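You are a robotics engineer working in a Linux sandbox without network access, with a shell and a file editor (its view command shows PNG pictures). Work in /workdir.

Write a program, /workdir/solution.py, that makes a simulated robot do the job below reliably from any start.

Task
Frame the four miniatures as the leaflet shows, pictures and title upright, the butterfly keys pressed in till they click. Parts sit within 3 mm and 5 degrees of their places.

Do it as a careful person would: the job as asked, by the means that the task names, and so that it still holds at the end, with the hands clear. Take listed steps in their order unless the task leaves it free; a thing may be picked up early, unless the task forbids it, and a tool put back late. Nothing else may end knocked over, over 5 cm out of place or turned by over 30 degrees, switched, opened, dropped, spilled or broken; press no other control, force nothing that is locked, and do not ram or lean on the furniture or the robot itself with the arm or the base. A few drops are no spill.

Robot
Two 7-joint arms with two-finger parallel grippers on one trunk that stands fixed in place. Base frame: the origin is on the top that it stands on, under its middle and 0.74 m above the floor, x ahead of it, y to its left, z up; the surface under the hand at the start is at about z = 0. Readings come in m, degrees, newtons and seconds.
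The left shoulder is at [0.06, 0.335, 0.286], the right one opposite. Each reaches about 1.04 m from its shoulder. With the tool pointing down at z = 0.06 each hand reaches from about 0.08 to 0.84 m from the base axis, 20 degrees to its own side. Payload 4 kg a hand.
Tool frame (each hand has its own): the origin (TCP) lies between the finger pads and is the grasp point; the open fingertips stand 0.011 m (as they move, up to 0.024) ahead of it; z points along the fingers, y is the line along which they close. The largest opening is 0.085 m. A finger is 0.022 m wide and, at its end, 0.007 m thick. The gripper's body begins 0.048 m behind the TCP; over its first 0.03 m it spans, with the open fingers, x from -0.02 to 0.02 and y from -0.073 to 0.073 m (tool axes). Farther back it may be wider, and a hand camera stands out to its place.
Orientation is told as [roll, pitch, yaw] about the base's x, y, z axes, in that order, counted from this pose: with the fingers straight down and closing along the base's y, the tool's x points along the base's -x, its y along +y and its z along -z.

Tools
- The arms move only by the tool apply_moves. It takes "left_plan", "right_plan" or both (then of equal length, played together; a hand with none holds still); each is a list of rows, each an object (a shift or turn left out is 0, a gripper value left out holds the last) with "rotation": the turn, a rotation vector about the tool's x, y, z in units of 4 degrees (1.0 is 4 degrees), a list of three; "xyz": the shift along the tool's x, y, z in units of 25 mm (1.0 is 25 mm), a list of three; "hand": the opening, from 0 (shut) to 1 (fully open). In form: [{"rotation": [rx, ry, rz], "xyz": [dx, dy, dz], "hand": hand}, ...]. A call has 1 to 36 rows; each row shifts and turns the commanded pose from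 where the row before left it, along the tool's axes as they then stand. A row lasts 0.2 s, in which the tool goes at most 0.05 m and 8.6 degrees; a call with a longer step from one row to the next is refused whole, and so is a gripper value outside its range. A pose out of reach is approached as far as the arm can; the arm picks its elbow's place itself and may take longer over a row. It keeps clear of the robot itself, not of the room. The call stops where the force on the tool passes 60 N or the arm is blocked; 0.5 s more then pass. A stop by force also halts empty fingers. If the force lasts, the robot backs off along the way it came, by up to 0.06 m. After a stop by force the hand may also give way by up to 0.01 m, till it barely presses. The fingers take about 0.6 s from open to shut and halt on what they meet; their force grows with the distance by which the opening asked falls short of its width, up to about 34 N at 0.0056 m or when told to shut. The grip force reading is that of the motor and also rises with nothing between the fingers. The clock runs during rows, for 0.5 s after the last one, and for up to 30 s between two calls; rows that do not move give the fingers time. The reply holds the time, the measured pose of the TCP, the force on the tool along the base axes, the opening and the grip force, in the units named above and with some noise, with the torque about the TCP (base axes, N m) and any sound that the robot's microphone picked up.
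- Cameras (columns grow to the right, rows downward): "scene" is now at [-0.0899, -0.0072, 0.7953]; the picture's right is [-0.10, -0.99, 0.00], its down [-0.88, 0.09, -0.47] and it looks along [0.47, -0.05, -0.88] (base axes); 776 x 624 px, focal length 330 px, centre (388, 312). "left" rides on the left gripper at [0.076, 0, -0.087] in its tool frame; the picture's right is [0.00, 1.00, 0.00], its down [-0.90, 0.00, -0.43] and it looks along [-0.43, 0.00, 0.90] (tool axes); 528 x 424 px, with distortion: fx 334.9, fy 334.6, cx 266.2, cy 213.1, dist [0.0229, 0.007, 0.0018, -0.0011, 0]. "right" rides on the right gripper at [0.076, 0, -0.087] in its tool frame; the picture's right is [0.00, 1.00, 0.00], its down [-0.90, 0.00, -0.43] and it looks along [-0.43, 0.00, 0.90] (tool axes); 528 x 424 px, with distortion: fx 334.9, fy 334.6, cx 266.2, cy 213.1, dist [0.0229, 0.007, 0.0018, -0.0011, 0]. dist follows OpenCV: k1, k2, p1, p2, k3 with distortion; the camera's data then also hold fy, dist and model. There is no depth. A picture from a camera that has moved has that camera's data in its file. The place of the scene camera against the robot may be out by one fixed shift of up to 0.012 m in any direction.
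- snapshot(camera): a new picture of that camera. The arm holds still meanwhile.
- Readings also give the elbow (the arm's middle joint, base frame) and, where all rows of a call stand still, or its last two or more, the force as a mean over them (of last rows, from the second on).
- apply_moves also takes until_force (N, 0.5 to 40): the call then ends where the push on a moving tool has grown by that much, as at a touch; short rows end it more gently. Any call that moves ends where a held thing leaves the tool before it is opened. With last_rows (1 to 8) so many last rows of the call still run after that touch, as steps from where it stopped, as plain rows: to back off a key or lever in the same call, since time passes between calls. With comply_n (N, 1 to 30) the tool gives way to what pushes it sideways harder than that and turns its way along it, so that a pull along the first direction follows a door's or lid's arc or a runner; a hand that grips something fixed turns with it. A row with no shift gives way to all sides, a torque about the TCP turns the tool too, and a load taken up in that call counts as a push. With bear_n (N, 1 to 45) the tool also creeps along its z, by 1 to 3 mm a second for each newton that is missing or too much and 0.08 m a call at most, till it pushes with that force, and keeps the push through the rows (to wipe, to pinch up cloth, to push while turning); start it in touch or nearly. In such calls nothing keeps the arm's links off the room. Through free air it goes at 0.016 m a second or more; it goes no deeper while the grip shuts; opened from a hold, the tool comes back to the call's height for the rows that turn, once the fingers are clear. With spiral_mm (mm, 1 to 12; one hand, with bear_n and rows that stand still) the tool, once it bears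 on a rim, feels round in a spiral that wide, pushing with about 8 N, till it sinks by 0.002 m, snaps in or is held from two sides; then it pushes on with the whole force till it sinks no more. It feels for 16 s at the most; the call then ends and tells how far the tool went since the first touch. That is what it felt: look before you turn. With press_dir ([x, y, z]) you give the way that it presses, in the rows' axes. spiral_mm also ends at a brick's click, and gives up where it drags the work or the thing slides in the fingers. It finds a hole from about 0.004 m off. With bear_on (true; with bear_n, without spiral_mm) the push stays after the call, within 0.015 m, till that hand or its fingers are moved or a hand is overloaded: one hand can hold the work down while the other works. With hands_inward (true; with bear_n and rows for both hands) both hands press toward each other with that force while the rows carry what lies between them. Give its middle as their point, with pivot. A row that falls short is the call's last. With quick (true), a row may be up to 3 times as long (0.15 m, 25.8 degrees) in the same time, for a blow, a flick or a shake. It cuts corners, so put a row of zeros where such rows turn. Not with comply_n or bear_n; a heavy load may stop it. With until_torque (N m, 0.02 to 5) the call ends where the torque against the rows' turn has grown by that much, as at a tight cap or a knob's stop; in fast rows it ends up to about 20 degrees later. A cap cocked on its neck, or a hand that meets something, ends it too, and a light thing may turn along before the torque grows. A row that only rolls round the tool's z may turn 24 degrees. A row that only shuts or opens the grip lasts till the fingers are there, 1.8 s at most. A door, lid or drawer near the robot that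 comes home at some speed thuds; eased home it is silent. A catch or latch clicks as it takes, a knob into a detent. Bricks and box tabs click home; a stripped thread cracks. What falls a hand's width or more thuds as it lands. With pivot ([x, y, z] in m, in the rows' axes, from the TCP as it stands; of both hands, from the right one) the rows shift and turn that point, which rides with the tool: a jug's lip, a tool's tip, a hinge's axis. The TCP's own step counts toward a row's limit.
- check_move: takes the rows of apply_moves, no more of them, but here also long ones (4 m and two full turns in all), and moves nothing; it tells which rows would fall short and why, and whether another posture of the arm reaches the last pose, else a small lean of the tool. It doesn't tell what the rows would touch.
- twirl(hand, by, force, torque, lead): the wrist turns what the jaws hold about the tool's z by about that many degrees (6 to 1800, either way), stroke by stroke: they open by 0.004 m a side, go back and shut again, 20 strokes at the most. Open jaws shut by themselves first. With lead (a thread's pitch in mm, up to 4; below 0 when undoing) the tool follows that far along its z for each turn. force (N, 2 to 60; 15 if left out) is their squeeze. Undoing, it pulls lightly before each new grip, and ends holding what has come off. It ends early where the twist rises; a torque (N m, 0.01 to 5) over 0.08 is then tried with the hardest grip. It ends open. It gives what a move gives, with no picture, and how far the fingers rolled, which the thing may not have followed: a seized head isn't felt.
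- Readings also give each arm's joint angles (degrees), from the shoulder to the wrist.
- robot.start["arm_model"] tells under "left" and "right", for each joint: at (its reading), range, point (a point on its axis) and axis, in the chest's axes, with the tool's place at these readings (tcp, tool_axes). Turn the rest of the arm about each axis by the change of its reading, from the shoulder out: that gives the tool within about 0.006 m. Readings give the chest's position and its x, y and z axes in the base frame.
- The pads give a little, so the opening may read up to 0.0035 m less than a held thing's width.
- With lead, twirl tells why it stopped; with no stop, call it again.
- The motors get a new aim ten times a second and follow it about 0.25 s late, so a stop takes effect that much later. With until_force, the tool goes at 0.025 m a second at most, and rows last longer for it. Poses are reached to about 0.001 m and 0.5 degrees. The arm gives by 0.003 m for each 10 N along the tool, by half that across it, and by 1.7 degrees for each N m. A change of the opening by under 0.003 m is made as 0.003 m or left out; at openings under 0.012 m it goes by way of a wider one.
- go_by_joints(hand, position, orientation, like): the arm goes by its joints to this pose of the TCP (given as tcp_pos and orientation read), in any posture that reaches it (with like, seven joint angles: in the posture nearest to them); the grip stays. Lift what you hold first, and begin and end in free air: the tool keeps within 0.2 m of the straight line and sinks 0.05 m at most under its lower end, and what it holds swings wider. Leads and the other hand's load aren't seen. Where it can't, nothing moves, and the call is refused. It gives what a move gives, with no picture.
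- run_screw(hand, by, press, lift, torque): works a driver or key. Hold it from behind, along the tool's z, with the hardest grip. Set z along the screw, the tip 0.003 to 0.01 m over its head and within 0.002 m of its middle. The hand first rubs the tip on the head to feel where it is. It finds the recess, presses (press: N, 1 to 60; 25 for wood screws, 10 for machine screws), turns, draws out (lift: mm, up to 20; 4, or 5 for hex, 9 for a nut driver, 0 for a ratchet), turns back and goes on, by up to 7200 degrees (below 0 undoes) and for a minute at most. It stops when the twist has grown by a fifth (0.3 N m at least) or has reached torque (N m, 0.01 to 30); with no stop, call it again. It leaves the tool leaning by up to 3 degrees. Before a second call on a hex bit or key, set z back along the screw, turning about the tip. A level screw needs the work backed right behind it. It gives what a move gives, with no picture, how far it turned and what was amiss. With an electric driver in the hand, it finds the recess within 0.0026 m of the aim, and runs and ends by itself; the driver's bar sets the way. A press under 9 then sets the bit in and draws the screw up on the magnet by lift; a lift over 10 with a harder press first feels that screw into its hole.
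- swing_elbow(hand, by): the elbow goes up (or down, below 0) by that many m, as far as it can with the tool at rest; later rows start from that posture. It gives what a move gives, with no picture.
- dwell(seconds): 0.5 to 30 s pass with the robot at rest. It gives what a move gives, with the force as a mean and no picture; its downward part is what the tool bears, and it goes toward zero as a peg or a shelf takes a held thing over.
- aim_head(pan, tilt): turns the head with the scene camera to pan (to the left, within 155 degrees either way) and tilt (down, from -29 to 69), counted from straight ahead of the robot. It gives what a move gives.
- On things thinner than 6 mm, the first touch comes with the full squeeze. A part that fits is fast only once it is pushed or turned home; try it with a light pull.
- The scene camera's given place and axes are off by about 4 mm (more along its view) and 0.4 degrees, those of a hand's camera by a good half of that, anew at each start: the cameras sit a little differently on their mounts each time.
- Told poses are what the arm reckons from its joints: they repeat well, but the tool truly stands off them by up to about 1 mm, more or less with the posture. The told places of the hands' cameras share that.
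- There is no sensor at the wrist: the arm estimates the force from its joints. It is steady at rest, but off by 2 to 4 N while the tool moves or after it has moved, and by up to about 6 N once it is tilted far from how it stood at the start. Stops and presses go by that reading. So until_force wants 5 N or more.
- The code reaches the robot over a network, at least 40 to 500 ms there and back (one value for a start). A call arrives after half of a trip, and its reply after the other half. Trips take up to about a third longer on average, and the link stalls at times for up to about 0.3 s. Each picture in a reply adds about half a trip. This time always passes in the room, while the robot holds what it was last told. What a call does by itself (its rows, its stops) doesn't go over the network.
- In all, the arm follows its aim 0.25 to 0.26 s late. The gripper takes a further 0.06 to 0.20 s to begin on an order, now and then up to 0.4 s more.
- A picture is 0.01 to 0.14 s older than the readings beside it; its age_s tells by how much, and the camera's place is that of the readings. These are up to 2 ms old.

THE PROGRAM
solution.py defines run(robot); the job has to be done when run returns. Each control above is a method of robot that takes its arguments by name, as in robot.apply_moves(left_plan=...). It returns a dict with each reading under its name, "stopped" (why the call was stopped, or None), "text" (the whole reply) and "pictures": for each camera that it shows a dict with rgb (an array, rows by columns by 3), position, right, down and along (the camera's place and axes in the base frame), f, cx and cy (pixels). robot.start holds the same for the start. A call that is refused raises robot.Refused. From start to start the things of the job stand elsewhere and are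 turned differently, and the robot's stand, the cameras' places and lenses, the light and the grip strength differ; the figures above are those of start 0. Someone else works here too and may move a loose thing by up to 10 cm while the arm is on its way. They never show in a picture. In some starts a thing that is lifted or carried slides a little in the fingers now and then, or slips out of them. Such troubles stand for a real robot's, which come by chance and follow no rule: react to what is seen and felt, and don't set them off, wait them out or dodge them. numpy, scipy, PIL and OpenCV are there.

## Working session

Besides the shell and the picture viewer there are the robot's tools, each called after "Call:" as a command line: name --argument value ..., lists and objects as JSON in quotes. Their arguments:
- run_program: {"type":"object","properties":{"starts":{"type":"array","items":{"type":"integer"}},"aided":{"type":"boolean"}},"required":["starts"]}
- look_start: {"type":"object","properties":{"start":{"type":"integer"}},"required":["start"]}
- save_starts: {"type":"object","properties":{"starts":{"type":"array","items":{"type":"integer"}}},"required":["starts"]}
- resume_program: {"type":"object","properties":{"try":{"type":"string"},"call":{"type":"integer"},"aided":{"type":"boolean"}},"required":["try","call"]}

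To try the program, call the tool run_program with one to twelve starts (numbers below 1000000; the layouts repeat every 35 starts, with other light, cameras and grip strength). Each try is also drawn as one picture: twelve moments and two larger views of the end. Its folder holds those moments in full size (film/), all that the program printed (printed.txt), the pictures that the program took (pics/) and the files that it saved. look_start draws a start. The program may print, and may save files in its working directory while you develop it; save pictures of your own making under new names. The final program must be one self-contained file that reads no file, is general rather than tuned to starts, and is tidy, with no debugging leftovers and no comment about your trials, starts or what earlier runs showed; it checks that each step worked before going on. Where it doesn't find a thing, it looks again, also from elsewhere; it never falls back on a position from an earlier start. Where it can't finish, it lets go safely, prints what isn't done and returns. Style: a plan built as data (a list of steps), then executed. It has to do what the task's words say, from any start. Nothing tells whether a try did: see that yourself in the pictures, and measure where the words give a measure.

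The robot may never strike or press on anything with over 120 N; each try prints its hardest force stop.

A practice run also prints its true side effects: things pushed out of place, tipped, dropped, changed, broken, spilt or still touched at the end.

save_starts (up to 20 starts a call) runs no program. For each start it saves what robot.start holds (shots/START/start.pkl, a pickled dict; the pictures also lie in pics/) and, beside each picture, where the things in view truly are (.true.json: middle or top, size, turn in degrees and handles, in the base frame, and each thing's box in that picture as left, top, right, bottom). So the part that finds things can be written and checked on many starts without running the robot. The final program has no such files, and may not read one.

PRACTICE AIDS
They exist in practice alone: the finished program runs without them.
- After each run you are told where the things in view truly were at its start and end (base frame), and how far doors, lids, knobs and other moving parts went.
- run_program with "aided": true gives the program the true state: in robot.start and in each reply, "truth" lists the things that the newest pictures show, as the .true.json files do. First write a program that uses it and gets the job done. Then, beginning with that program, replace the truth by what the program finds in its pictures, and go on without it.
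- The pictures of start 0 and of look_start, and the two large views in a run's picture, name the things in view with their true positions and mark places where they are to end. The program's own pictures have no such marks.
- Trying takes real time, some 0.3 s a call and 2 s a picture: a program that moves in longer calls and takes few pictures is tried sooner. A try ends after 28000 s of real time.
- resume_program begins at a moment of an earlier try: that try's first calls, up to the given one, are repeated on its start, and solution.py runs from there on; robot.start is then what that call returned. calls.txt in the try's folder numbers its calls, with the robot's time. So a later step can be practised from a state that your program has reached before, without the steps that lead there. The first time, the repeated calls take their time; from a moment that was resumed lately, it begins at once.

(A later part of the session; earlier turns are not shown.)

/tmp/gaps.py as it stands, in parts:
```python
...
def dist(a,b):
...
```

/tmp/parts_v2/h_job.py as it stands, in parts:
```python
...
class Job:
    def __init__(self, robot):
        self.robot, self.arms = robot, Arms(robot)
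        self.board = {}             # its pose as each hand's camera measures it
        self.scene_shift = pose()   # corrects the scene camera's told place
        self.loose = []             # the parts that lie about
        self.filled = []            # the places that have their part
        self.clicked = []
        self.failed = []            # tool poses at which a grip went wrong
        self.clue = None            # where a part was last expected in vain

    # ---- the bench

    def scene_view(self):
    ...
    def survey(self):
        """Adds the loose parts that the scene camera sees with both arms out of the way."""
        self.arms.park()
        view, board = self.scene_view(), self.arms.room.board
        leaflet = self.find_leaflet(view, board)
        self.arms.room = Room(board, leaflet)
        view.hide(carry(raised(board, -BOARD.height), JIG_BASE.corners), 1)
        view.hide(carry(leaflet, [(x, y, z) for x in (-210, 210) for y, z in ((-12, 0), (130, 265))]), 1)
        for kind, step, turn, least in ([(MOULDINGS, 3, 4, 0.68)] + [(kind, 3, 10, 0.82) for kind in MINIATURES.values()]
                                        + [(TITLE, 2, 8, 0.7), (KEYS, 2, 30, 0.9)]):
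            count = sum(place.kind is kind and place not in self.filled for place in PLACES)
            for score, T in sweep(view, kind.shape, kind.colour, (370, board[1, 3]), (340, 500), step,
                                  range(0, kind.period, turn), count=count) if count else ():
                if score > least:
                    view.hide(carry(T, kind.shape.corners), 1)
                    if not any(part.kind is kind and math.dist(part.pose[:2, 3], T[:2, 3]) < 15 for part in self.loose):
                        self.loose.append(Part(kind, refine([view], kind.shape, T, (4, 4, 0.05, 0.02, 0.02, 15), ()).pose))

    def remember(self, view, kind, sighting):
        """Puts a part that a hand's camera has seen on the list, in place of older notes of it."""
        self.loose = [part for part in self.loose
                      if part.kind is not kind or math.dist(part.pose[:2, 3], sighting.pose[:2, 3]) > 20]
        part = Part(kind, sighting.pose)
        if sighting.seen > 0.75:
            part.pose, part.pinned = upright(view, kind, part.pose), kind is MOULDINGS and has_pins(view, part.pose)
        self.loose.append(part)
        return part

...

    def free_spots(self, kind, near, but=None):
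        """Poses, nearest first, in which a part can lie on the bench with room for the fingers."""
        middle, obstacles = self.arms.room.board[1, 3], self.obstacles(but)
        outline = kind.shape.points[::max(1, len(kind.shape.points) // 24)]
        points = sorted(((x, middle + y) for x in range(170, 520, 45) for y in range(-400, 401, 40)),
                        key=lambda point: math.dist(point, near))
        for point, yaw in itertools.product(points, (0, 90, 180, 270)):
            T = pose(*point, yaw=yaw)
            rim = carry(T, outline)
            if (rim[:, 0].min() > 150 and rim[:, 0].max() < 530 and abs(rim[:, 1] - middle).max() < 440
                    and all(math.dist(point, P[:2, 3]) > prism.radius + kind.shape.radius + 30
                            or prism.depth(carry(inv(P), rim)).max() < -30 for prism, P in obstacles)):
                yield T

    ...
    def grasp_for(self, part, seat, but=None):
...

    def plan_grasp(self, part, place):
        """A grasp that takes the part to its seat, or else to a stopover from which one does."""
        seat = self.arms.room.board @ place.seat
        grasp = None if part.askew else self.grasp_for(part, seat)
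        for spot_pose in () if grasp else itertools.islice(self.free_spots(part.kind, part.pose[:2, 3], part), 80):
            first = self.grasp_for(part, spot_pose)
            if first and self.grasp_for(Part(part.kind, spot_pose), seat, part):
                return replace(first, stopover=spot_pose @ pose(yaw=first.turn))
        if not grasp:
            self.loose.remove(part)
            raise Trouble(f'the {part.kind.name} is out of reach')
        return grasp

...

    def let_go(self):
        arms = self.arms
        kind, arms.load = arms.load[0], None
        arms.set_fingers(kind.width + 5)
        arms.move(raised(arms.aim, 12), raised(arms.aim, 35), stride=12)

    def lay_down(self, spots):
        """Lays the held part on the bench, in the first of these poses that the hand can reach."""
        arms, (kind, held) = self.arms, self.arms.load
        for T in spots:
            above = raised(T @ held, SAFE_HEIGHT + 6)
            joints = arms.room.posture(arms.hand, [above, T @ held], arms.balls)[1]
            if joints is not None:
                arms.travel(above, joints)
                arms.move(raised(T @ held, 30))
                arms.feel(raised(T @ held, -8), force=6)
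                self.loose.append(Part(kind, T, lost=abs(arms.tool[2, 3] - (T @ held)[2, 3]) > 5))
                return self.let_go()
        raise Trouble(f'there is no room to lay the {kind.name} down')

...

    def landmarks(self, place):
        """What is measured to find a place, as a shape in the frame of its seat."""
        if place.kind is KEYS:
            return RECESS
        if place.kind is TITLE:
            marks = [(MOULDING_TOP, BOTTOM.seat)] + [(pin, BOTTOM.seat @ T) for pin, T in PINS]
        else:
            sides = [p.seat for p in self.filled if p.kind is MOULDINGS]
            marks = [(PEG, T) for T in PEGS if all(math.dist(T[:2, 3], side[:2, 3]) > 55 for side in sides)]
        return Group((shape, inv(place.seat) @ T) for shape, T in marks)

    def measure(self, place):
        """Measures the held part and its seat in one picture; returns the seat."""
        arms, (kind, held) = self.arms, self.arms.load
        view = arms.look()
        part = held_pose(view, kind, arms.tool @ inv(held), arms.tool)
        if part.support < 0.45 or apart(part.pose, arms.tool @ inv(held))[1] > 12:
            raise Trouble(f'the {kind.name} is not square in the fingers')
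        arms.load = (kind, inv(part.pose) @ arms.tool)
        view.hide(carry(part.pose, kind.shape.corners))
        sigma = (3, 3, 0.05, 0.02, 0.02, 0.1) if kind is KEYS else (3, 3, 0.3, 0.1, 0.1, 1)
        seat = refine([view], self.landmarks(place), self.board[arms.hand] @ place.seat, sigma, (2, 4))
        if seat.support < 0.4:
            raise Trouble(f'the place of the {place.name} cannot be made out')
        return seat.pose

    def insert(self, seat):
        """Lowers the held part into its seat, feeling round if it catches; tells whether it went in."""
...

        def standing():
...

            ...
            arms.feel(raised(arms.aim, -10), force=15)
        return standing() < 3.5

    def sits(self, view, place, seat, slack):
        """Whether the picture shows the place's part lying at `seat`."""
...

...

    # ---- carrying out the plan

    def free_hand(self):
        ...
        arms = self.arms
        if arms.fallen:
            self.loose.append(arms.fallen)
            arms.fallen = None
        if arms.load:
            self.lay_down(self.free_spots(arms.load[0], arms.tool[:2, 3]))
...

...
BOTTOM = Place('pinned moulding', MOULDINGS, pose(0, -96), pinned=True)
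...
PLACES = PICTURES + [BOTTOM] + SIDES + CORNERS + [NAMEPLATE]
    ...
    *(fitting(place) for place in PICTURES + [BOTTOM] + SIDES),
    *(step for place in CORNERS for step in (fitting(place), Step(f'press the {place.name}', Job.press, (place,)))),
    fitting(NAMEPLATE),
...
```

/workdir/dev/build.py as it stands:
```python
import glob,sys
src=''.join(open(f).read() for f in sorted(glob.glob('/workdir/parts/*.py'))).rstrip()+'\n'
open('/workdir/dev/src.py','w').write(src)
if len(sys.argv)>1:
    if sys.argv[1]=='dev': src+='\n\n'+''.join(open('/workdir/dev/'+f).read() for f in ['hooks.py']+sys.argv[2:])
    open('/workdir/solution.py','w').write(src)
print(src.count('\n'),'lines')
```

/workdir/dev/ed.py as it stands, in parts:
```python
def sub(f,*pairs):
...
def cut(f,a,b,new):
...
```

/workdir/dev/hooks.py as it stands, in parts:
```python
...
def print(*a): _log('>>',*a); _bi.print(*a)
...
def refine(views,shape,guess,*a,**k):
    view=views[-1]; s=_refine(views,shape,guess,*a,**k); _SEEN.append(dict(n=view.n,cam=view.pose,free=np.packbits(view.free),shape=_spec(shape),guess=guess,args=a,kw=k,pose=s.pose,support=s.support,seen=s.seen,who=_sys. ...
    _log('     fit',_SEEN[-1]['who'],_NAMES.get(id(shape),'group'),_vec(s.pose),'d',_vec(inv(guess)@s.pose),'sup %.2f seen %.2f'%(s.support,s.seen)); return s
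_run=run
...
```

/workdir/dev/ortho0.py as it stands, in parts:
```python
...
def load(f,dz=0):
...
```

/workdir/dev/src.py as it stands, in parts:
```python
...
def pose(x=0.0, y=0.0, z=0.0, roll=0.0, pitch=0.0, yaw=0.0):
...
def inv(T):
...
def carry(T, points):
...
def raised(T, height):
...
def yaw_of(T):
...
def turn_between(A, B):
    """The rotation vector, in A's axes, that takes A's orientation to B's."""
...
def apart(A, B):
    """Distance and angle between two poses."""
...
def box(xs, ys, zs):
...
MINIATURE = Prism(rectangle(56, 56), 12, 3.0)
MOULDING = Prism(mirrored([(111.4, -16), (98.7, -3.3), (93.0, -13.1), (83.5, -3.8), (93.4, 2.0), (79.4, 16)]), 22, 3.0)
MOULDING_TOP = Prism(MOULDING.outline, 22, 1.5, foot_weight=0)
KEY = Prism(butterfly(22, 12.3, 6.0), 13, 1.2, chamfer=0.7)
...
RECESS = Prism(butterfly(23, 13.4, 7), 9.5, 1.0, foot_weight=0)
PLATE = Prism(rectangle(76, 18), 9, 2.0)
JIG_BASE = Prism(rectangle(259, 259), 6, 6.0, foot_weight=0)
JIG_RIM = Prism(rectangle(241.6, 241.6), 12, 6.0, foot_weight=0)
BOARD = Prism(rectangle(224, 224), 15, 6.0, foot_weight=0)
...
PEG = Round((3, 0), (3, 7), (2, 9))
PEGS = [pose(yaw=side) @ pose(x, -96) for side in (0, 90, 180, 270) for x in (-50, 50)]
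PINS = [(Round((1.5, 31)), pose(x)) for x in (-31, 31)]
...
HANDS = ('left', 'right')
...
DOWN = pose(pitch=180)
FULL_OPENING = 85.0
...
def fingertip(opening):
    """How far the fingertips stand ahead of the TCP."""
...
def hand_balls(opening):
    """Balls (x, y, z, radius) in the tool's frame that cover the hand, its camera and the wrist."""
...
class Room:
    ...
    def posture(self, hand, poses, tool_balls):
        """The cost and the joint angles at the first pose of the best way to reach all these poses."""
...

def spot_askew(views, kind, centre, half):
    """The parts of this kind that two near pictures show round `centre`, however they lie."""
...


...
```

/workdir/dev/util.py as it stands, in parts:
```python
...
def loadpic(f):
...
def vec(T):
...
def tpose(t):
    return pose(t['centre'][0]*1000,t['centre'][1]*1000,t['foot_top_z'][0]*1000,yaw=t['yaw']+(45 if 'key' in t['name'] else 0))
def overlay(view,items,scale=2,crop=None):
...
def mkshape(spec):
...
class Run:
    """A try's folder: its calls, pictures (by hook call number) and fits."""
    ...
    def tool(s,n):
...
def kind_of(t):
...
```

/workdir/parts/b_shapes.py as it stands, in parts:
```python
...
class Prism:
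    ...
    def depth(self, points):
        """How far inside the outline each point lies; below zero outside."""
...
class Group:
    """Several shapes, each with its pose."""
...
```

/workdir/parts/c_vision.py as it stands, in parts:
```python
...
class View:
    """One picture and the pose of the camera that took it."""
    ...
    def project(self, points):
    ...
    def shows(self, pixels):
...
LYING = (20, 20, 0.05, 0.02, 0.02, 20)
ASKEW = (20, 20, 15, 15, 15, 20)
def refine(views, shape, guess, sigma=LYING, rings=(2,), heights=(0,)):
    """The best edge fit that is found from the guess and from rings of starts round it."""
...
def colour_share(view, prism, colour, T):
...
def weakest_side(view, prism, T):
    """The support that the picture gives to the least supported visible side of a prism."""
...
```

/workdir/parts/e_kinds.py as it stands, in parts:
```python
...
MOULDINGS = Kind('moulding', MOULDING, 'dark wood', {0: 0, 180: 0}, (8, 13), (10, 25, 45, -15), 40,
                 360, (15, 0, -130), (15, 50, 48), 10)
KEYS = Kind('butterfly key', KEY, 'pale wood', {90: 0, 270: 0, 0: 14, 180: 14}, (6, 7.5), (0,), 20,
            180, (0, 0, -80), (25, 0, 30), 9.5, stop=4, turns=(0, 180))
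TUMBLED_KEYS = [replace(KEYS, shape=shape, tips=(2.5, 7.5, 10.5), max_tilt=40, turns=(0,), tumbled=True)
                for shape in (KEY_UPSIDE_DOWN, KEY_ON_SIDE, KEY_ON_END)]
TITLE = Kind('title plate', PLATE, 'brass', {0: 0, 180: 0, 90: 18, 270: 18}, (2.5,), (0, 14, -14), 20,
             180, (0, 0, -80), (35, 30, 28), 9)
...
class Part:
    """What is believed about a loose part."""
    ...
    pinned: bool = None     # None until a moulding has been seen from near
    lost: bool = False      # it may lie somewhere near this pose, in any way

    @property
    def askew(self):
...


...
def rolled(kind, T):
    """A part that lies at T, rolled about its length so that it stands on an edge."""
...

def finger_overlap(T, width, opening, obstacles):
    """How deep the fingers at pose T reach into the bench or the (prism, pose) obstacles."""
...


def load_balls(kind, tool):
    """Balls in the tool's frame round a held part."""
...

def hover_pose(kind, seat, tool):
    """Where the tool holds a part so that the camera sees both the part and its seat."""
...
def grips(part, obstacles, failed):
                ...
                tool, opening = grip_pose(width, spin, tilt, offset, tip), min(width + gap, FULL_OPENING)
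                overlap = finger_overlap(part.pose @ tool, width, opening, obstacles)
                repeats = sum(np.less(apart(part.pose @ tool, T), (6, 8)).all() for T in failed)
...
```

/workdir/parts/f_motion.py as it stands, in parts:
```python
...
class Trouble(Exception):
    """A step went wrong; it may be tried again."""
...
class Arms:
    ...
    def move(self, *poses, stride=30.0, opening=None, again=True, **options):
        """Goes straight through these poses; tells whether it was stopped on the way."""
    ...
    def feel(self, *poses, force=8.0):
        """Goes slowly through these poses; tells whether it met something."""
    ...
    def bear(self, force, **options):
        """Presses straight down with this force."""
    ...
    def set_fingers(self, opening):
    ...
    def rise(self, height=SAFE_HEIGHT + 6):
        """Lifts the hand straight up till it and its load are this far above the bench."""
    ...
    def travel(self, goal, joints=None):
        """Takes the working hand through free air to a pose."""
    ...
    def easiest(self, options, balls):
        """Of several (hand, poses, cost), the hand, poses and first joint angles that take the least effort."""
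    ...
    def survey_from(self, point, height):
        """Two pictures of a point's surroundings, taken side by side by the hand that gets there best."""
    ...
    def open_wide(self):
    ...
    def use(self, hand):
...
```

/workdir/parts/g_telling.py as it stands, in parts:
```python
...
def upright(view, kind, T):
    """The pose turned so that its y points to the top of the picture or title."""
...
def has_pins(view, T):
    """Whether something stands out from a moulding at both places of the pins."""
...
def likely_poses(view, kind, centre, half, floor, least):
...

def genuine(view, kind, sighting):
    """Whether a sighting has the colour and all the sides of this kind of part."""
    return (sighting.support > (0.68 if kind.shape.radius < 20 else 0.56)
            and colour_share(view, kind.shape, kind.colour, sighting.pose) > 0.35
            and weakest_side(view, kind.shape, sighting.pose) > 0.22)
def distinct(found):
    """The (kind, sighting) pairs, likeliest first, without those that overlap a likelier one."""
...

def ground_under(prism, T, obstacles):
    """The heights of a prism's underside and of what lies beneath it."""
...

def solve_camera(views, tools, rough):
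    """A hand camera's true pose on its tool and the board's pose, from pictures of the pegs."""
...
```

```bash
cd /workdir; python3 - <<'E'
import sys; sys.path.insert(0,'dev')
from ed import *
cut('parts/g_telling.py','def ground_under','def solve_camera','''def ground_under(prism, T, obstacles, margin=0.0):
    """The heights of points on a prism's underside, and of the obstacles that reach `margin` beneath them."""
    points = carry(T, np.vstack([prism.feet[::2], prism.face[::12] * (1, 1, 0)]))
    ground = np.zeros(len(points))
    for obstacle, P in obstacles:
        if math.dist(P[:2, 3], T[:2, 3]) < prism.radius + obstacle.radius:
            over = obstacle.depth(carry(inv(P), points)) > margin
            ground[over] = np.maximum(ground[over], P[2, 3] + obstacle.height)
    return points[:, 2], ground


def resting(views, prism, guess, obstacles):
    """The fit of a part that lies on some of the obstacles, or None."""
    fit = refine(views, prism, refine(views[:1], prism, guess, ASKEW).pose, ASKEW)
    underside, ground = ground_under(prism, fit.pose, obstacles)
    if not ground.any() or abs((underside - ground).min()) > 11 or underside.min() < -4:
        return None
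    if np.ptp(ground) == 0 and ground[0] > BOARD.height:
        return refine(views, prism, pose(*fit.pose[:2, 3], ground[0], yaw=yaw_of(fit.pose)), rings=(3,))
    return fit


def spot(views, kinds, centre, half, frame, supports=()):
    """The parts of these kinds, as (kind, sighting), that lie round `centre` beside the frame or on a support."""
    found = []
    for kind, floor in itertools.product(kinds, (0, 12, 26, 37) if supports else (0,)):
        for T in likely_poses(views[0], kind, centre, half, floor, 0.45):
            if floor == 0 and not ground_under(kind.shape, T, frame, 6)[1].any():
                found.append((kind, refine(views, kind.shape, T)))
            if ground_under(kind.shape, T, supports, -3)[1].max() > max(0, floor - 5):
                found.append((kind, resting(views, kind.shape, T, supports)))
    return distinct((kind, sighting) for kind, sighting in found if sighting and genuine(views[0], kind, sighting))


''')
cut('parts/e_kinds.py','def finger_overlap','def load_balls','''def hand_overlap(T, width, opening, obstacles):
    """How deep the hand at pose T reaches into the bench or the (prism, pose) obstacles."""
    tip, outer = fingertip(width), opening / 2
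    points = carry(T, np.vstack([box((-11, 0, 11), (-outer - 7, -width / 2 - 1, width / 2 + 1, outer + 7), [tip]),
                                 box((-8, 8), (-outer - 13, outer + 13), [tip - 4]),
                                 box((-11, 11), (-outer - 7, outer + 7), (tip - 12, tip - 24)),
                                 box((-15, 15), (-outer - 22, outer + 22), [tip - 36]),
                                 box((-20, 20), (-50, 0, 50), [-48]), box([95], (-20, 20), [-80])]))
    worst = max(0.0, 1 - points[:, 2].min())
    for prism, place in obstacles:
        if math.dist(place[:2, 3], T[:2, 3]) < prism.radius + 130:
            local = carry(inv(place), points)
            local = local[local[:, 2] < prism.height + 1]
            worst = np.minimum(prism.depth(local) + 1.5, prism.height + 1 - local[:, 2]).max(initial=worst)
    return worst


''')
sub('parts/e_kinds.py','overlap = finger_overlap(','overlap = hand_overlap(',
'''    lost: bool = False      # it may lie somewhere near this pose, in any way
''','''    lost: bool = False      # it may lie somewhere near this pose, in any way
    sure: bool = False      # the face on which it lies has been seen from very near
''')
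J='parts/h_job.py'
sub(J,"""        self.clicked = []
""","",
"""        self.clue = None            # where a part was last expected in vain
""","""        self.clue = None            # where a part was last expected in vain
        self.upset = False          # a key may have tumbled
        self.roll_axis = (1, 0, 0)  # a tumbled key is always rolled the same way round
""",
"if not any(part.kind is kind and math.dist","if not any(part.kind.name == kind.name and math.dist")
cut(J,'    def remember(','    def free_spots(','''    def ways_to_lie(self, kind):
        return [KEYS] + TUMBLED_KEYS * self.upset if kind.name == KEYS.name else [kind]

    def remember(self, view, kind, sighting):
        """Puts a part that a hand's camera has seen on the list, in place of older notes of it."""
        part = Part(kind, sighting.pose)
        for old in [old for old in self.loose if old.kind.name == kind.name]:
            distance = math.dist(old.pose[:2, 3], part.pose[:2, 3])
            if distance < 20:
                self.loose.remove(old)
            if distance < 3 and old.sure:
                part.kind, part.sure = old.kind, True
        if sighting.seen > 0.75:
            part.pose, part.pinned = upright(view, kind, part.pose), kind is MOULDINGS and has_pins(view, part.pose)
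        if part.kind.tumbled and part.pose[:3, 0] @ self.roll_axis < 0:
            part.pose = part.pose @ pose(yaw=180)
        self.loose.append(part)
        return part

    def inspect(self, sought):
        """Renews the list of loose parts from a hand's picture; returns those like `sought` that show well."""
        view, centre = self.arms.look(), sought.pose[:2, 3].copy()
        for part in self.loose:
            if part is not sought and not part.askew and math.dist(part.pose[:2, 3], centre) < part.kind.shape.radius + 80:
                sighting = refine([view], part.kind.shape, part.pose, rings=(3,))
                if sighting.support > 0.6 and sighting.seen > 0.4:
                    part.pose = sighting.pose
        found = spot([view], self.ways_to_lie(sought.kind), centre, 125, self.frame())
        parts = [(self.remember(view, kind, sighting), sighting) for kind, sighting in found]
        self.loose = [part for part in self.loose if part is not sought]
        return [part for part, sighting in parts if sighting.seen > 0.75]

    def scan(self, place, centre):
        """Looks round a point for a place's part, however it lies; tells whether one turned up."""
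        kind, known = place.kind, len(self.loose) + len(self.filled)
        self.upset |= kind is KEYS
        views = self.arms.survey_from((*centre, 10), 110 + kind.shape.radius / 2)
        if self.sits(views, place):
            self.filled.append(place)
        seats = [(self.board[self.arms.hand] @ full.seat)[:2, 3] for full in self.filled if full.kind is kind]
        for way, sighting in spot(views, self.ways_to_lie(kind), centre, 100, self.frame(), self.obstacles()):
            if all(math.dist(sighting.pose[:2, 3], seat) > 8 for seat in seats):
                self.remember(views[0], way, sighting)
        return len(self.loose) + len(self.filled) > known

    def trace_lost(self, place):
        """Looks where a part was dropped or disturbed."""
        clues = [part.pose[:2, 3] for part in self.loose if part.lost]
        self.loose = [part for part in self.loose if not part.lost]
        for self.clue in clues:
            if self.scan(place, self.clue):
                return

    def searches(self, place):
        """Looks ever wider for a missing part, and yields after each look."""
        self.survey()
        yield True
        middle = self.arms.room.board[1, 3]
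        points = [(x, middle + y) for x in (130, 290, 450, 610) for y in (0, 170, -170, 340, -340, 510, -510)]
        if self.clue is not None:
            points = [self.clue] + sorted(points, key=lambda point: math.dist(point, self.clue))
        for point in points:
            with contextlib.suppress(Trouble):
                self.scan(place, point)
            yield True

    def frame(self):
        """The jig and the frame as it now stands, as (prism, pose)."""
        board = self.arms.room.board
        return ([(prism, raised(board, -BOARD.height)) for prism in (JIG_BASE, JIG_RIM, BOARD)]
                + [(place.kind.shape, board @ place.seat) for place in self.filled])

    def obstacles(self, but=None):
        return self.frame() + [(part.kind.shape, part.pose) for part in self.loose if part is not but]

''')
sub(J,"""        middle, obstacles = self.arms.room.board[1, 3], self.obstacles(but)
""","""        middle, obstacles, room = self.arms.room.board[1, 3], self.obstacles(but), 75 if kind.tumbled else 30
""","prism.radius + kind.shape.radius + 30","prism.radius + kind.shape.radius + room",".max() < -30 for",".max() < -room for")
cut(J,'    def plan_grasp(','    def let_go(','''    def onward(self, part, place, but=None):
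        """A grasp that takes a part to its seat or, if it has tumbled, rolls it over; or None."""
        if not part.kind.tumbled:
            return self.grasp_for(part, self.arms.room.board @ place.seat, but)
        for T in itertools.islice(self.free_spots(part.kind, part.pose[:2, 3], but or part), 16):
            grasp = self.grasp_for(part, rolled(part.kind, T), but)
            if grasp:
                return replace(grasp, stopover=rolled(part.kind, T))
        return None

    def plan_grasp(self, part, place):
        """The grasp that takes the part on; where that is awkward, one that takes it to a stopover first."""
        grasp = None if part.askew else self.onward(part, place)
        if not grasp or grasp.cost > 22:
            for T in itertools.islice(self.free_spots(part.kind, part.pose[:2, 3], part), 0, 120, 3):
                first = self.grasp_for(part, T)
                if first and grasp and first.cost + 8 > grasp.cost:
                    break
                if first and self.onward(Part(part.kind, T @ pose(yaw=first.turn)), place, part):
                    return replace(first, stopover=T @ pose(yaw=first.turn))
        if not grasp:
            self.loose.remove(part)
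            raise Trouble(f'the {part.kind.name} is out of reach')
        return grasp

    def candidates(self, place):
        return [part for part in self.loose if part.kind.name == place.kind.name and part.pinned in (None, place.pinned)]

    def select(self, place):
        """The loose part that suits this place best, with an eye on the places still to fill."""
        parts = self.candidates(place)
        urgent = [part for part in parts if part.askew or part.kind.tumbled or part.pinned]
        if urgent or len(parts) == 1:
            return (urgent or parts)[-1]
        places = [place] + [p for p in PLACES if p is not place and p not in self.filled
                            and (p.kind, p.pinned) == (place.kind, place.pinned)]
        grasps = [[self.onward(part, p) for part in parts] for p in places[:len(parts)]]
        return parts[linear_sum_assignment([[grasp.cost if grasp else 60 for grasp in row] for row in grasps])[1][0]]

    def approach(self, place):
        """Brings a hand over a part for this place and looks at it; returns the part and the grasp.

        Returns None if the part turns out to sit in its place."""
        arms, searches, part, clear = self.arms, self.searches(place), None, []
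        self.trace_lost(place)
        for _ in range(30):
            while place not in self.filled and not self.candidates(place):
                if not next(searches, False):
                    raise Trouble(f'no {place.kind.name} is to be found')
            if place in self.filled:
                return None
            part = part or self.select(place)
            grasp = self.plan_grasp(part, place)
            look = part.pose @ grasp.tool @ pose(*part.kind.look)
            if (part in clear and grasp.hand == arms.hand and np.less(apart(arms.tool, look), (30, 25)).all()
                    and abs(grasp.joints - arms.joints[arms.hand]).max() < 60):
                return part, grasp
            arms.use(grasp.hand)
            arms.open_wide()
            arms.travel(look, grasp.joints)
            if part.askew:
                return part, grasp
            expected, clear = part.pose[:2, 3], self.inspect(part)
            near = [p for p in self.candidates(place) if math.dist(p.pose[:2, 3], expected) < 130]
            part = min(near, key=lambda p: math.dist(p.pose[:2, 3], expected), default=None)
            if not clear:
                self.clue = expected
        raise Trouble(f'no {place.kind.name} could be made out from near')

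    def check_before_grip(self, part):
        """Measures the part once more from just above it."""
        view, sigma = self.arms.look(), (3, 3, 0.3, 1, 1, 3) if part.askew else LYING
        kind, sighting = distinct((way, refine([view], way.shape, part.pose, sigma)) for way in self.ways_to_lie(part.kind))[0]
        if sighting.support < 0.45 or not np.less(apart(sighting.pose, part.pose), (4, 8)).all():
            part.lost = part.askew
            raise Trouble(f'the {kind.name} is no longer where it was')
        part.pose = sighting.pose
        if kind is not part.kind and not part.sure:
            part.kind, part.sure = kind, True
            raise Trouble(f'the {kind.name} lies on another face than it seemed')

    def pick(self, part, grasp):
        """Grips the part and lifts it."""
        arms, kind = self.arms, part.kind

        def over(height):
            return part.pose @ pose(z=height) @ grasp.tool

        self.failed.append(over(0))
        arms.move(over(kind.shape.height + 14), opening=grasp.opening)
        self.check_before_grip(part)
        arms.feel(over(kind.shape.height + 4), over(0))
        part.lost = True
        if math.dist(arms.tool[:3, 3], over(0)[:3, 3]) > 2:
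            raise Trouble(f'the fingers met something beside the {kind.name}')
        arms.set_fingers(0)
        if not -3.5 < arms.opening - grasp.width < 2:
            arms.set_fingers(grasp.opening)
            raise Trouble(f'the fingers did not close on the {kind.name}')
        self.failed.pop()
        self.loose.remove(part)
        error = inv(over(0)) @ arms.tool
        arms.load = (kind, grasp.tool @ pose(error[0, 3], 0, error[2, 3], pitch=turn_between(pose(), error)[1]))
        arms.width, arms.heard, self.clue = arms.opening, '', None
        arms.rise()

''')
sub(J,"""        kind, arms.load = arms.load[0], None
        arms.set_fingers(kind.width + 5)
""","""        arms.load = None
        arms.set_fingers(arms.width + 5)
""",
"""                self.loose.append(Part(kind, T, lost=abs(arms.tool[2, 3] - (T @ held)[2, 3]) > 5))
""","""                doubtful = abs(arms.tool[2, 3] - (T @ held)[2, 3]) > 5
                self.loose.append(Part(kind, pose(*T[:2, 3], yaw=yaw_of(T)), lost=doubtful))
                self.roll_axis = T[:3, 0]
""")
cut(J,'    def landmarks(','    def measure(','''    def landmarks(self, place, mouldings=False):
        """The bare pegs, and if wanted the other mouldings, as shapes with their poses on the board."""
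        sides = [p for p in self.filled + [place] * mouldings if p.kind is MOULDINGS]
        return ([(PEG, T) for T in PEGS if all(math.dist(T[:2, 3], side.seat[:2, 3]) > 55 for side in sides)]
                + [(MOULDING_TOP, side.seat) for side in sides if mouldings and side is not place])

    def target(self, place):
        """What is measured to find a place, as a shape in the frame of its seat."""
        if place.kind is KEYS:
            return RECESS
        pins = [(MOULDING_TOP, BOTTOM.seat)] + [(pin, BOTTOM.seat @ T) for pin, T in PINS]
        return Group((shape, inv(place.seat) @ T) for shape, T in (pins if place.kind is TITLE else self.landmarks(place)))

''')
sub(J,"self.landmarks(place), self.board[arms.hand] @ place.seat, sigma","self.target(place), self.board[arms.hand] @ place.seat, sigma",
"        return standing() < 3.5\n","        return standing() < (2.4 if kind.shape is MINIATURE else 3.5)\n")
cut(J,'    def sits(','    # ---- carrying out the plan','''    def sits(self, views, place):
        """Whether the pictures show the place's part within 3 mm and 5 degrees of its seat, the right way up."""
        kind, board = place.kind, self.board[self.arms.hand]
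        marks = refine(views, Group(self.landmarks(place, mouldings=True)), board, (3, 3, 0.3, 0.1, 0.1, 0.7), (2, 4))
        seat = (marks.pose if marks.support > 0.45 else board) @ place.seat
        found = refine(views, kind.shape, raised(seat, 0.5), (3, 3, 0.5, 0.2, 0.2, 3))
        return (found.seen > 0.7 and genuine(views[0], kind, found, 0.55)
                and np.less(apart(upright(views[0], kind, found.pose), seat), (3, 5)).all())

    def take(self, place):
        """Gets a part for the place into a hand so that it can be fitted; returns the grasp, or None if it sits."""
        for _ in range(8):
            plan = self.approach(place)
            if plan is None:
                return None
            part, grasp = plan
            self.pick(part, grasp)
            if grasp.stopover is None:
                return grasp
            self.lay_down([grasp.stopover])
        raise Trouble(f'the {place.kind.name} cannot be gripped so that it reaches its place')

    def fit(self, place):
        """Takes a part to its place in the frame and sees that it sits there."""
        arms, kind, grasp = self.arms, place.kind, self.take(place)
        if grasp is None:
            return
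        turn = pose(yaw=grasp.turn)
        seat = self.board[arms.hand] @ place.seat @ turn
        hover = hover_pose(kind, seat, grasp.tool)
        joints = arms.room.posture(arms.hand, [hover, seat @ grasp.tool], hand_balls(grasp.opening))[1]
        for _ in range(2):
            arms.travel(hover, joints)
            seat = self.measure(place) @ turn
            if self.insert(seat):
                break
        else:
            raise Trouble(f'the {kind.name} does not go in')
        self.loose.append(Part(kind, seat, lost=True))
        self.let_go()
        arms.move(seat @ grasp.tool @ pose(*kind.look), opening=FULL_OPENING)
        if not self.sits([arms.look()], place):
            raise Trouble(f'the {kind.name} does not sit in its place')
        self.loose.pop()
        self.filled.append(place)

    def press(self, place):
        """Presses a key in with the shut fingers, harder and harder, till it clicks."""
        arms = self.arms
        if place not in self.filled:
            self.fit(place)
        if 'snap' not in arms.heard:
            tops = {hand: self.board[hand] @ raised(place.seat, KEY.height + fingertip(0)) for hand in HANDS}
            pushes = [(hand, tops[hand] @ pose(yaw=spin) @ DOWN) for hand in HANDS for spin in (90, 270, 0, 180)]
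            hand, (above, T), joints = arms.easiest([(hand, [raised(T, 22), T], 0) for hand, T in pushes], hand_balls(0))
            arms.use(hand)
            arms.set_fingers(0)
            arms.travel(above, joints)
            for force in (22, 38):
                if 'snap' not in arms.heard:
                    arms.feel(raised(T, -32), force=force)
            if 'snap' not in arms.heard:
                arms.bear(45)
            arms.move(above)
        if 'snap' not in arms.heard:
            self.upset = True
            self.filled.remove(place)
            self.loose.append(Part(TUMBLED_KEYS[0], raised(self.board[arms.hand] @ place.seat, 1)))
            raise Trouble('the key does not click; it has to come out again')

    def review(self):
        """Looks over the finished frame, and from nearer at each part that does not show well."""
        arms, amiss = self.arms, []
        views = arms.survey_from(arms.room.board[:3, 3] + (0, 0, 15), 190)
        for place in PLACES:
            if not any(self.sits([view], place) for view in views):
                views = arms.survey_from((arms.room.board @ place.seat)[:3, 3], 110 + place.kind.shape.radius / 2) + views[:2]
                amiss += [place.name] * (not any(self.sits([view], place) for view in views[:2]))
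        if amiss:
            raise Trouble('not seen in place: ' + ', '.join(amiss))

''')
sub(J,"""        if arms.fallen:
            self.loose.append(arms.fallen)
            arms.fallen = None
""","""        self.loose, arms.fallen = self.loose + arms.fallen, []
""","Job.press, (place,))","Job.press, (place,), tries=6)")
sub('parts/g_telling.py','''def genuine(view, kind, sighting):
    """Whether a sighting has the colour and all the sides of this kind of part."""
    return (sighting.support > (0.68 if kind.shape.radius < 20 else 0.56)
''','''def genuine(view, kind, sighting, least=None):
    """Whether a sighting has the edges, the colour and all the sides of this kind of part."""
    return (sighting.support > (least or (0.68 if kind.name == KEYS.name else 0.56))
''')
E
python3 dev/build.py
cat > /tmp/a.py <<'E'
import sys; sys.path.insert(0,'/workdir/dev')
from util import *
# sits test on all logged after-fit and review pictures
class A: pass
for d in range(1,9):
    R=Run(f'010_start{d}'); L={n:(nm,kw,r) for n,nm,kw,r in R.log}
    job=Job.__new__(Job); job.arms=A(); job.filled=[]; job.board={}; out=[]
    for f in R.fits:
        if f['who']=='measure':
            h=L[f['n']][1]['camera']; 
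            b=[q for q in R.fits if q['who']=='solve_camera']; cand=[f['guess']@inv(p.seat) for p in PLACES]
            B0=b[0]['pose']; k=int(np.argmin([apart(c,B0)[0]+apart(c,B0)[1]+ (0 if p not in job.filled else 1) for c,p in zip(cand,PLACES)])); job.board[h]=cand[k]; place=PLACES[k]; last=f['n']
        if f['who']=='sits' and f['n']-last<9:
            job.arms.hand=L[f['n']][1]['camera']; v=R.view(f); job.filled=[p for p in job.filled if p is not place]
            fits=[]; old=S.refine
            S.refine=lambda *a,**k:(fits.append(old(*a,**k)),fits[-1])[1]
            ok=job.sits([v],place); S.refine=old; m,fo=fits; job.filled.append(place)
            out.append('%s%s m%.2f/%.2f f%.2f/%.2f w%.2f c%.2f d%.1f'%('' if ok else 'FAIL ',place.kind.name[:3],m.support,m.seen,fo.support,fo.seen,weakest_side(v,place.kind.shape,fo.pose),colour_share(v,place.kind.shape,place.kind.colour,fo.pose),apart(fo.pose,m.pose@place.seat)[0]))
    print(d,' | '.join(out))
E
time python3 /tmp/a.py
```

```text
1542 lines
1 gre m0.91/0.66 f0.91/1.00 w0.89 c0.66 d1.4 | yel m0.95/0.67 f0.96/1.00 w0.97 c0.53 d0.8 | red m0.97/0.69 f0.95/1.00 w0.95 c0.68 d0.7 | blu m0.93/0.92 f0.87/1.00 w0.88 c0.78 d0.6 | mou m0.94/0.75 f0.89/1.00 w0.47 c0.99 d0.9 | mou m0.90/0.62 f0.85/1.00 w0.47 c1.00 d1.1 | mou m0.95/0.53 f0.91/1.00 w0.57 c1.00 d0.8 | mou m0.94/0.61 f0.92/1.00 w0.73 c1.00 d1.3 | but m0.90/0.44 f0.87/1.00 w0.83 c1.00 d0.6 | but m0.89/0.33 f0.90/1.00 w0.85 c1.00 d0.6 | but m0.83/0.46 f0.72/1.00 w0.42 c0.95 d1.6
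2 gre m0.94/0.91 f0.91/1.00 w0.93 c0.66 d1.3 | yel m0.94/0.62 f0.94/1.00 w0.95 c0.53 d1.6 | red m0.93/0.65 f0.91/1.00 w0.92 c0.70 d1.3 | blu m0.94/0.67 f0.95/1.00 w0.96 c0.76 d1.0 | mou m0.98/0.70 f0.80/1.00 w0.46 c1.00 d1.1 | mou m0.94/0.70 f0.87/1.00 w0.78 c1.00 d0.9 | mou m0.94/0.58 f0.92/1.00 w0.79 c1.00 d1.3 | mou m0.90/0.61 f0.91/1.00 w0.81 c1.00 d0.3 | but m0.91/0.45 f0.92/1.00 w0.89 c1.00 d0.4 | but m0.88/0.45 f0.90/1.00 w0.88 c1.00 d0.6 | but m0.85/0.45 f0.92/1.00 w0.89 c1.00 d0.7 | but m0.83/0.44 f0.91/1.00 w0.90 c1.00 d0.8 | tit m0.82/0.45 f0.97/1.00 w0.97 c0.99 d0.9
3 gre m0.97/0.66 f0.92/1.00 w0.89 c0.65 d1.8 | yel m0.90/0.88 f0.96/1.00 w0.95 c0.54 d1.2 | red m0.94/0.95 f0.86/1.00 w0.84 c0.69 d0.8 | blu m0.92/0.68 f0.93/1.00 w0.91 c0.82 d1.6 | mou m0.93/0.72 f0.74/1.00 w0.45 c0.99 d1.2 | mou m0.89/0.77 f0.85/1.00 w0.47 c1.00 d0.7 | mou m0.89/0.64 f0.92/1.00 w0.56 c1.00 d1.1 | mou m0.95/0.56 f0.86/1.00 w0.78 c1.00 d0.6 | but m0.93/0.42 f0.90/1.00 w0.84 c1.00 d0.7 | but m0.82/0.33 f0.92/1.00 w0.87 c1.00 d0.4 | but m0.82/0.43 f0.88/1.00 w0.85 c1.00 d0.8
4 gre m0.92/0.65 f0.92/1.00 w0.85 c0.66 d1.6 | yel m0.95/0.66 f0.94/1.00 w0.95 c0.53 d1.6 | red m0.92/0.88 f0.84/1.00 w0.85 c0.70 d2.3 | blu m0.84/0.65 f0.88/1.00 w0.89 c0.82 d2.2 | mou m0.95/0.67 f0.87/1.00 w0.46 c1.00 d1.1 | mou m0.95/0.69 f0.89/1.00 w0.36 c1.00 d1.4 | mou m0.89/0.56 f0.89/1.00 w0.65 c1.00 d0.5 | mou m0.90/0.59 f0.91/1.00 w0.45 c1.00 d0.8 | but m0.91/0.43 f0.89/1.00 w0.83 c1.00 d0.6 | but m0.81/0.32 f0.89/1.00 w0.85 c1.00 d0.9 | but m0.89/0.32 f0.89/1.00 w0.83 c1.00 d0.4 | but m0.88/0.44 f0.91/1.00 w0.88 c1.00 d0.7
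5 gre m0.94/0.62 f0.94/1.00 w0.93 c0.66 d1.3 | yel m0.86/0.88 f0.91/1.00 w0.94 c0.52 d1.7 | red m0.92/0.90 f0.93/1.00 w0.87 c0.70 d1.2 | blu m0.96/0.70 f0.92/1.00 w0.94 c0.82 d1.7 | mou m0.95/0.74 f0.77/1.00 w0.40 c1.00 d1.7 | mou m0.90/0.71 f0.86/1.00 w0.72 c1.00 d0.5 | mou m0.95/0.55 f0.91/1.00 w0.73 c1.00 d0.6 | mou m0.87/0.64 f0.90/1.00 w0.69 c1.00 d0.8 | but m0.81/0.31 f0.86/1.00 w0.86 c1.00 d0.4 | but m0.90/0.42 f0.92/1.00 w0.91 c1.00 d0.4 | but m0.91/0.33 f0.83/1.00 w0.83 c1.00 d0.7 | but m0.77/0.32 f0.90/1.00 w0.84 c1.00 d0.6 | tit m0.87/0.45 f0.93/1.00 w0.95 c0.99 d0.7
6 gre m0.84/0.88 f0.93/1.00 w0.91 c0.66 d1.8 | yel m0.87/0.88 f0.95/1.00 w0.95 c0.54 d1.3 | red m0.88/0.67 f0.94/1.00 w0.95 c0.72 d1.4 | blu m0.87/0.62 f0.94/1.00 w0.95 c0.83 d1.6 | mou m0.94/0.67 f0.78/1.00 w0.77 c0.99 d0.5 | mou m0.87/0.71 f0.82/1.00 w0.65 c1.00 d0.8 | mou m0.82/0.58 f0.91/1.00 w0.65 c1.00 d1.2 | mou m0.88/0.62 f0.88/1.00 w0.75 c1.00 d1.2 | but m0.76/0.33 f0.90/1.00 w0.86 c1.00 d1.4 | but m0.79/0.33 f0.92/1.00 w0.89 c1.00 d1.1 | but m0.90/0.42 f0.93/1.00 w0.92 c1.00 d0.4 | but m0.76/0.33 f0.90/1.00 w0.86 c1.00 d1.1 | but m0.82/0.46 f0.90/1.00 w0.87 c1.00 d0.5
7 gre m0.97/0.62 f0.95/1.00 w0.96 c0.66 d1.3 | yel m0.95/0.65 f0.94/1.00 w0.90 c0.53 d1.3 | red m0.89/0.88 f0.88/1.00 w0.89 c0.69 d1.0 | blu m0.89/0.66 f0.91/1.00 w0.93 c0.79 d1.3 | mou m0.97/0.67 f0.92/1.00 w0.47 c1.00 d1.1 | mou m0.84/0.69 f0.85/1.00 w0.80 c1.00 d0.4 | mou m0.92/0.64 f0.92/1.00 w0.75 c1.00 d1.0 | mou m0.86/0.65 f0.89/1.00 w0.54 c1.00 d0.5 | but m0.87/0.41 f0.87/1.00 w0.84 c1.00 d0.8 | but m0.88/0.27 f0.90/1.00 w0.88 c1.00 d0.6 | but m0.89/0.33 f0.89/1.00 w0.87 c1.00 d0.3 | but m0.91/0.46 f0.91/1.00 w0.88 c1.00 d0.9 | tit m0.89/0.44 f0.93/1.00 w0.95 c0.99 d1.0
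8 gre m0.89/0.88 f0.87/1.00 w0.87 c0.66 d1.4 | yel m0.94/0.62 f0.91/1.00 w0.64 c0.53 d1.4 | red m0.94/0.65 f0.95/1.00 w0.96 c0.70 d1.2 | blu m0.92/0.91 f0.93/1.00 w0.93 c0.78 d1.2 | mou m0.93/0.73 f0.85/1.00 w0.44 c1.00 d0.6 | mou m0.84/0.66 f0.91/1.00 w0.73 c1.00 d0.6 | mou m0.86/0.56 f0.84/1.00 w0.69 c1.00 d0.8 | mou m0.86/0.60 f0.86/1.00 w0.66 c1.00 d1.2 | but m0.92/0.46 f0.91/1.00 w0.88 c1.00 d0.6 | but m0.85/0.45 f0.91/1.00 w0.87 c1.00 d0.9 | but m0.83/0.32 f0.88/1.00 w0.84 c1.00 d0.4 | but m0.81/0.32 f0.93/1.00 w0.90 c1.00 d0.7 | tit m0.78/0.44 f0.94/1.00 w0.90 c0.97 d0.5
real	0m13.157s
user	0m13.081s
sys	0m0.136s
```

```bash
cd /workdir; python3 dev/build.py; sed -e "s/out.append('%s%s m.*/out.append(place.kind.name[:3]+str((inv(m.pose@place.seat)@fo.pose)[:3,3].round(1).tolist())+'cam'+str((inv(m.pose@place.seat)@v.pose)[:2,3].round(-1).astype(int).tolist())) if 'mini' in place.name else None/" /tmp/a.py > /tmp/b.py; python3 /tmp/b.py | sed 's/, /,/g'; cat > /tmp/c.py <<'E'
import sys; sys.path.insert(0,'/workdir/dev')
from util import *
for d in range(1,9):
    R=Run(f'010_start{d}'); T={}
    for n,nm,kw,r in R.log:
        if isinstance(r,dict):
            for t in r.get('truth',[]):
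                if 'mini' in t['name'] or 'back' in t['name']: T[t['name'][:3]]=np.array(t['centre'])*1000,t['yaw']
    print(d,{k:((v[0]-T['fra'][0])[:2].round().tolist(),v[1]) for k,v in T.items()})
E
python3 /tmp/c.py
```

```text
1542 lines
1 gre[1.0,-0.0,0.9]cam[80,0] | yel[0.5,-0.3,0.5]cam[0,-80] | red[0.3,0.0,0.6]cam[0,80] | blu[0.5,-0.0,0.4]cam[0,-80]
2 gre[-0.2,0.5,1.1]cam[0,80] | yel[0.4,-0.8,1.3]cam[0,-80] | red[0.5,-0.4,1.1]cam[80,0] | blu[0.5,0.3,0.8]cam[0,80]
3 gre[0.5,-1.2,1.3]cam[0,-80] | yel[0.5,0.5,1.0]cam[80,0] | red[0.5,-0.2,0.6]cam[0,-80] | blu[0.1,0.9,1.2]cam[0,80]
4 gre[1.2,-0.5,0.9]cam[80,0] | yel[-0.7,-0.3,1.4]cam[-70,0] | red[0.2,-1.2,2.0]cam[0,-80] | blu[0.4,1.5,1.6]cam[0,80]
5 gre[0.8,0.0,1.1]cam[80,0] | yel[0.3,0.4,1.6]cam[70,0] | red[0.2,-0.6,1.0]cam[0,-80] | blu[0.5,0.9,1.4]cam[0,80]
6 gre[0.2,1.0,1.4]cam[0,70] | yel[0.8,-0.0,1.0]cam[70,0] | red[-0.0,0.0,1.4]cam[0,30] | blu[0.4,0.5,1.5]cam[0,70]
7 gre[0.4,-0.7,1.0]cam[0,-70] | yel[-0.4,-0.9,0.8]cam[0,-80] | red[-0.4,-0.2,0.9]cam[-70,0] | blu[0.3,0.6,1.1]cam[0,80]
8 gre[-0.4,-0.4,1.3]cam[-70,0] | yel[0.4,0.4,1.2]cam[0,-40] | red[0.7,0.4,0.9]cam[70,0] | blu[0.7,0.1,1.0]cam[70,0]
1 {'gre': ([36.0, 35.0], -90.0), 'yel': ([35.0, -37.0], -90.0), 'red': ([-37.0, 35.0], -90.0), 'blu': ([-37.0, -37.0], -90.0), 'fra': ([0.0, 0.0], -90.0)}
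2 {'gre': ([36.0, 36.0], -90.0), 'yel': ([35.0, -37.0], -90.0), 'red': ([-37.0, 36.0], -90.0), 'blu': ([-37.0, -37.0], -90.0), 'fra': ([0.0, 0.0], -90.0)}
3 {'gre': ([35.0, 35.0], -90.0), 'yel': ([36.0, -36.0], -90.0), 'red': ([-36.0, 35.0], -90.0), 'blu': ([-36.0, -36.0], -90.0), 'fra': ([0.0, 0.0], -90.0)}
4 {'gre': ([35.0, 35.0], -90.0), 'yel': ([35.0, -36.0], -91.0), 'red': ([-36.0, 36.0], -90.0), 'blu': ([-36.0, -36.0], -90.0), 'fra': ([0.0, 0.0], -90.0)}
5 {'gre': ([36.0, 36.0], -90.0), 'yel': ([37.0, -36.0], -90.0), 'red': ([-36.0, 36.0], -90.0), 'blu': ([-35.0, -36.0], -90.0), 'fra': ([0.0, 0.0], -90.0)}
6 {'gre': ([37.0, 36.0], -90.0), 'yel': ([36.0, -37.0], -90.0), 'red': ([-36.0, 36.0], -90.0), 'blu': ([-36.0, -36.0], -90.0), 'fra': ([0.0, 0.0], -90.0)}
7 {'gre': ([36.0, 36.0], -90.0), 'yel': ([35.0, -35.0], -90.0), 'red': ([-36.0, 37.0], -90.0), 'blu': ([-36.0, -36.0], -90.0), 'fra': ([0.0, 0.0], -90.0)}
8 {'gre': ([36.0, 36.0], -90.0), 'yel': ([36.0, -37.0], -90.0), 'red': ([-35.0, 36.0], -90.0), 'blu': ([-36.0, -36.0], -90.0), 'fra': ([0.0, 0.0], -90.0)}
```

```bash
cd /workdir; cat > /tmp/spot_test.py <<'E'
import sys; sys.path.insert(0,'/workdir/dev')
from util import *
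import collections
# single-view and two-view detection against the truth
def frame_for(R,tr):
    B=[q for q in R.fits if q['who']=='solve_camera'][0]['pose']; B=pose(*B[:2,3],15,yaw=yaw_of(B))
    job=Job.__new__(Job); job.arms=type('A',(),{})(); job.arms.room=type('R',(),{})(); job.arms.room.board=B; job.loose=[]
    job.filled=[p for p in PLACES if any(kind_of(t) is p.kind and math.dist(np.array(t['centre'][:2])*1000,(B@p.seat)[:2,3])<6 and t['foot_top_z'][0]>0.01 for t in tr)]
    return job,B
stat=collections.Counter(); t0=time.time()
for d in sys.argv[2:]:
    R=Run(d); L={n:(nm,kw,r) for n,nm,kw,r in R.log}; done=set(); state=[]
    fs=[f for f in R.fits if (f['who'] in('spot',) if sys.argv[1]=='1' else len(f['ns'])==2 and f['who']=='spot_askew')]
    for f in fs:
        if f['n'] in done: continue
        done.add(f['n'])
        if sys.argv[1]=='2' and len(done)>12 and len(done)%5: continue
        tr=L[f['n']][2].get('truth',[]); job,B=frame_for(R,tr)
        v=R.view(f); views=[v]
        if sys.argv[1]=='2':
            v0=View(loadpic(R.file[f['ns'][0]]),f['cams'][0]); v0.free=v.free; views=[v0,v]
        Tl=R.tool(f['n']); c=Tl[:2,3]+Tl[:2,2]*(Tl[2,3]-10)/-Tl[2,2]
        if sys.argv[1]=='2': c=c-25*Tl[:2,1]
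        shape=mkshape(f['shape'])
        kinds={KEY:[KEYS]+TUMBLED_KEYS,PLATE:[TITLE],MOULDING:[MOULDINGS]}.get(shape)
        if kinds is None:
            ms=[t for t in tr if 'mini' in t['name']]; kinds=[kind_of(min(ms,key=lambda t:math.dist(np.array(t['centre'][:2])*1000,c)))]
        found=spot(views,kinds,c,125 if len(views)==1 else 100,job.frame(),job.obstacles() if len(views)==2 else ())
        mine=[t for t in tr if kind_of(t) is kinds[0]]
        for k,s in found:
            t=min(mine,key=lambda t:math.dist(np.array(t['centre'][:2])*1000,s.pose[:2,3]),default=None)
            e=math.dist(np.array(t['centre'][:2])*1000,s.pose[:2,3]) if t else 999
            if e>4: stat['false']+=1; print('FALSE',d,f['n'],k.name,kinds.index(k),vec(s.pose).round(),'%.2f seen %.2f'%(s.support,s.seen),round(e))
            else:
                stat['hit']+=1
                if k.tumbled or t['tilt']>3 or s.pose[2,3]>1 and t['foot_top_z'][0]<0.014 or 0.001<t['foot_top_z'][0]<0.0145 or t['foot_top_z'][0]>0.016 and k is not KEYS: print('odd',d,f['n'],k.name,kinds.index(k),vec(s.pose).round(1),'%.2f'%s.support,'truth',t['tilt'],t['foot_top_z'])
        for t in mine:
            P=np.array(t['centre'])*1000
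            if max(abs(P[:2]-c))<90 and views[0].shows(views[0].project(carry(tpose(t),kinds[0].shape.face))).mean()>0.85 and not any(math.dist(P[:2],s.pose[:2,3])<4 for k,s in found) and not any(math.dist(P[:2],(B@p.seat)[:2,3])<6 for p in job.filled):
                stat['miss']+=1; print('MISS',d,f['n'],t['name'],P,t['tilt'])
        stat['views']+=1
print(stat,time.time()-t0)
E
(python3 /tmp/spot_test.py 1 010_start{1,2,3,4,5,6,7,8} > /tmp/o1.txt 2>&1 &) ; timeout 550 python3 /tmp/spot_test.py 2 010_start{1,3,4,6} 2>&1 | tail -50; echo; tail -30 /tmp/o1.txt
```

```text
odd 010_start1 236 butterfly key 1 [421.5 175.2   0.    0.   -0.  139.6] 0.81 truth 180 [0.0, 0.013]
odd 010_start1 248 butterfly key 2 [419.7 141.3   0.    0.   -0.   86.2] 0.94 truth 90 [-0.011, 0.023]
odd 010_start1 260 butterfly key 2 [419.8 141.3  -0.    0.   -0.   86.2] 0.93 truth 90 [-0.011, 0.023]
FALSE 010_start3 471 moulding 0 [ 244. -111.    0.   -0.    0.   -0.] 0.66 seen 0.93 15
odd 010_start4 54 yellow miniature 0 [ 388.2 -127.1   20.8    0.6   -0.7   74.4] 0.88 truth 0 [0.019, 0.031]
odd 010_start4 259 butterfly key 1 [ 248.8 -165.3   32.1   -7.1    6.7  134. ] 0.71 truth 0 [0.028, 0.041]
FALSE 010_start4 271 butterfly key 2 [328. -63.  32.  -4.   9.  87.] 0.69 seen 1.00 119
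FALSE 010_start4 281 butterfly key 2 [ 190. -243.    0.    0.    0.  144.] 0.70 seen 0.60 97
FALSE 010_start4 292 butterfly key 3 [ 346. -114.    9.   -2.   29.    4.] 0.77 seen 1.00 108
MISS 010_start6 172 butterfly key [ 440. -165.   35.] 0
MISS 010_start6 281 title plate [ 614. -375.    5.] 0
FALSE 010_start6 349 title plate 0 [400. -97.  18.  -0.   0.  90.] 0.71 seen 0.70 306
FALSE 010_start6 658 title plate 0 [224.  13.   2. -12.  -1.  90.] 0.83 seen 0.88 481
Counter({'views': 60, 'hit': 19, 'false': 6, 'miss': 2}) 175.90139746665955

odd 010_start1 256 butterfly key 2 [420.  141.3   0.    0.    0.   86.5] 0.98 truth 90 [-0.011, 0.023]
odd 010_start1 281 butterfly key 1 [440.4 122.6   0.    0.   -0.    0.1] 0.85 truth 180 [0.0, 0.013]
FALSE 010_start5 198 butterfly key 3 [221.  64.   0.  -0.   0.  87.] 0.88 seen 0.34 144
MISS 010_start6 152 butterfly key [198.  21.   7.] 0
odd 010_start7 160 butterfly key 1 [250.   74.8   0.    0.    0.   43.8] 0.70 truth 0 [0.0, 0.013]
Counter({'hit': 185, 'views': 160, 'false': 1, 'miss': 1}) 134.14088344573975
```

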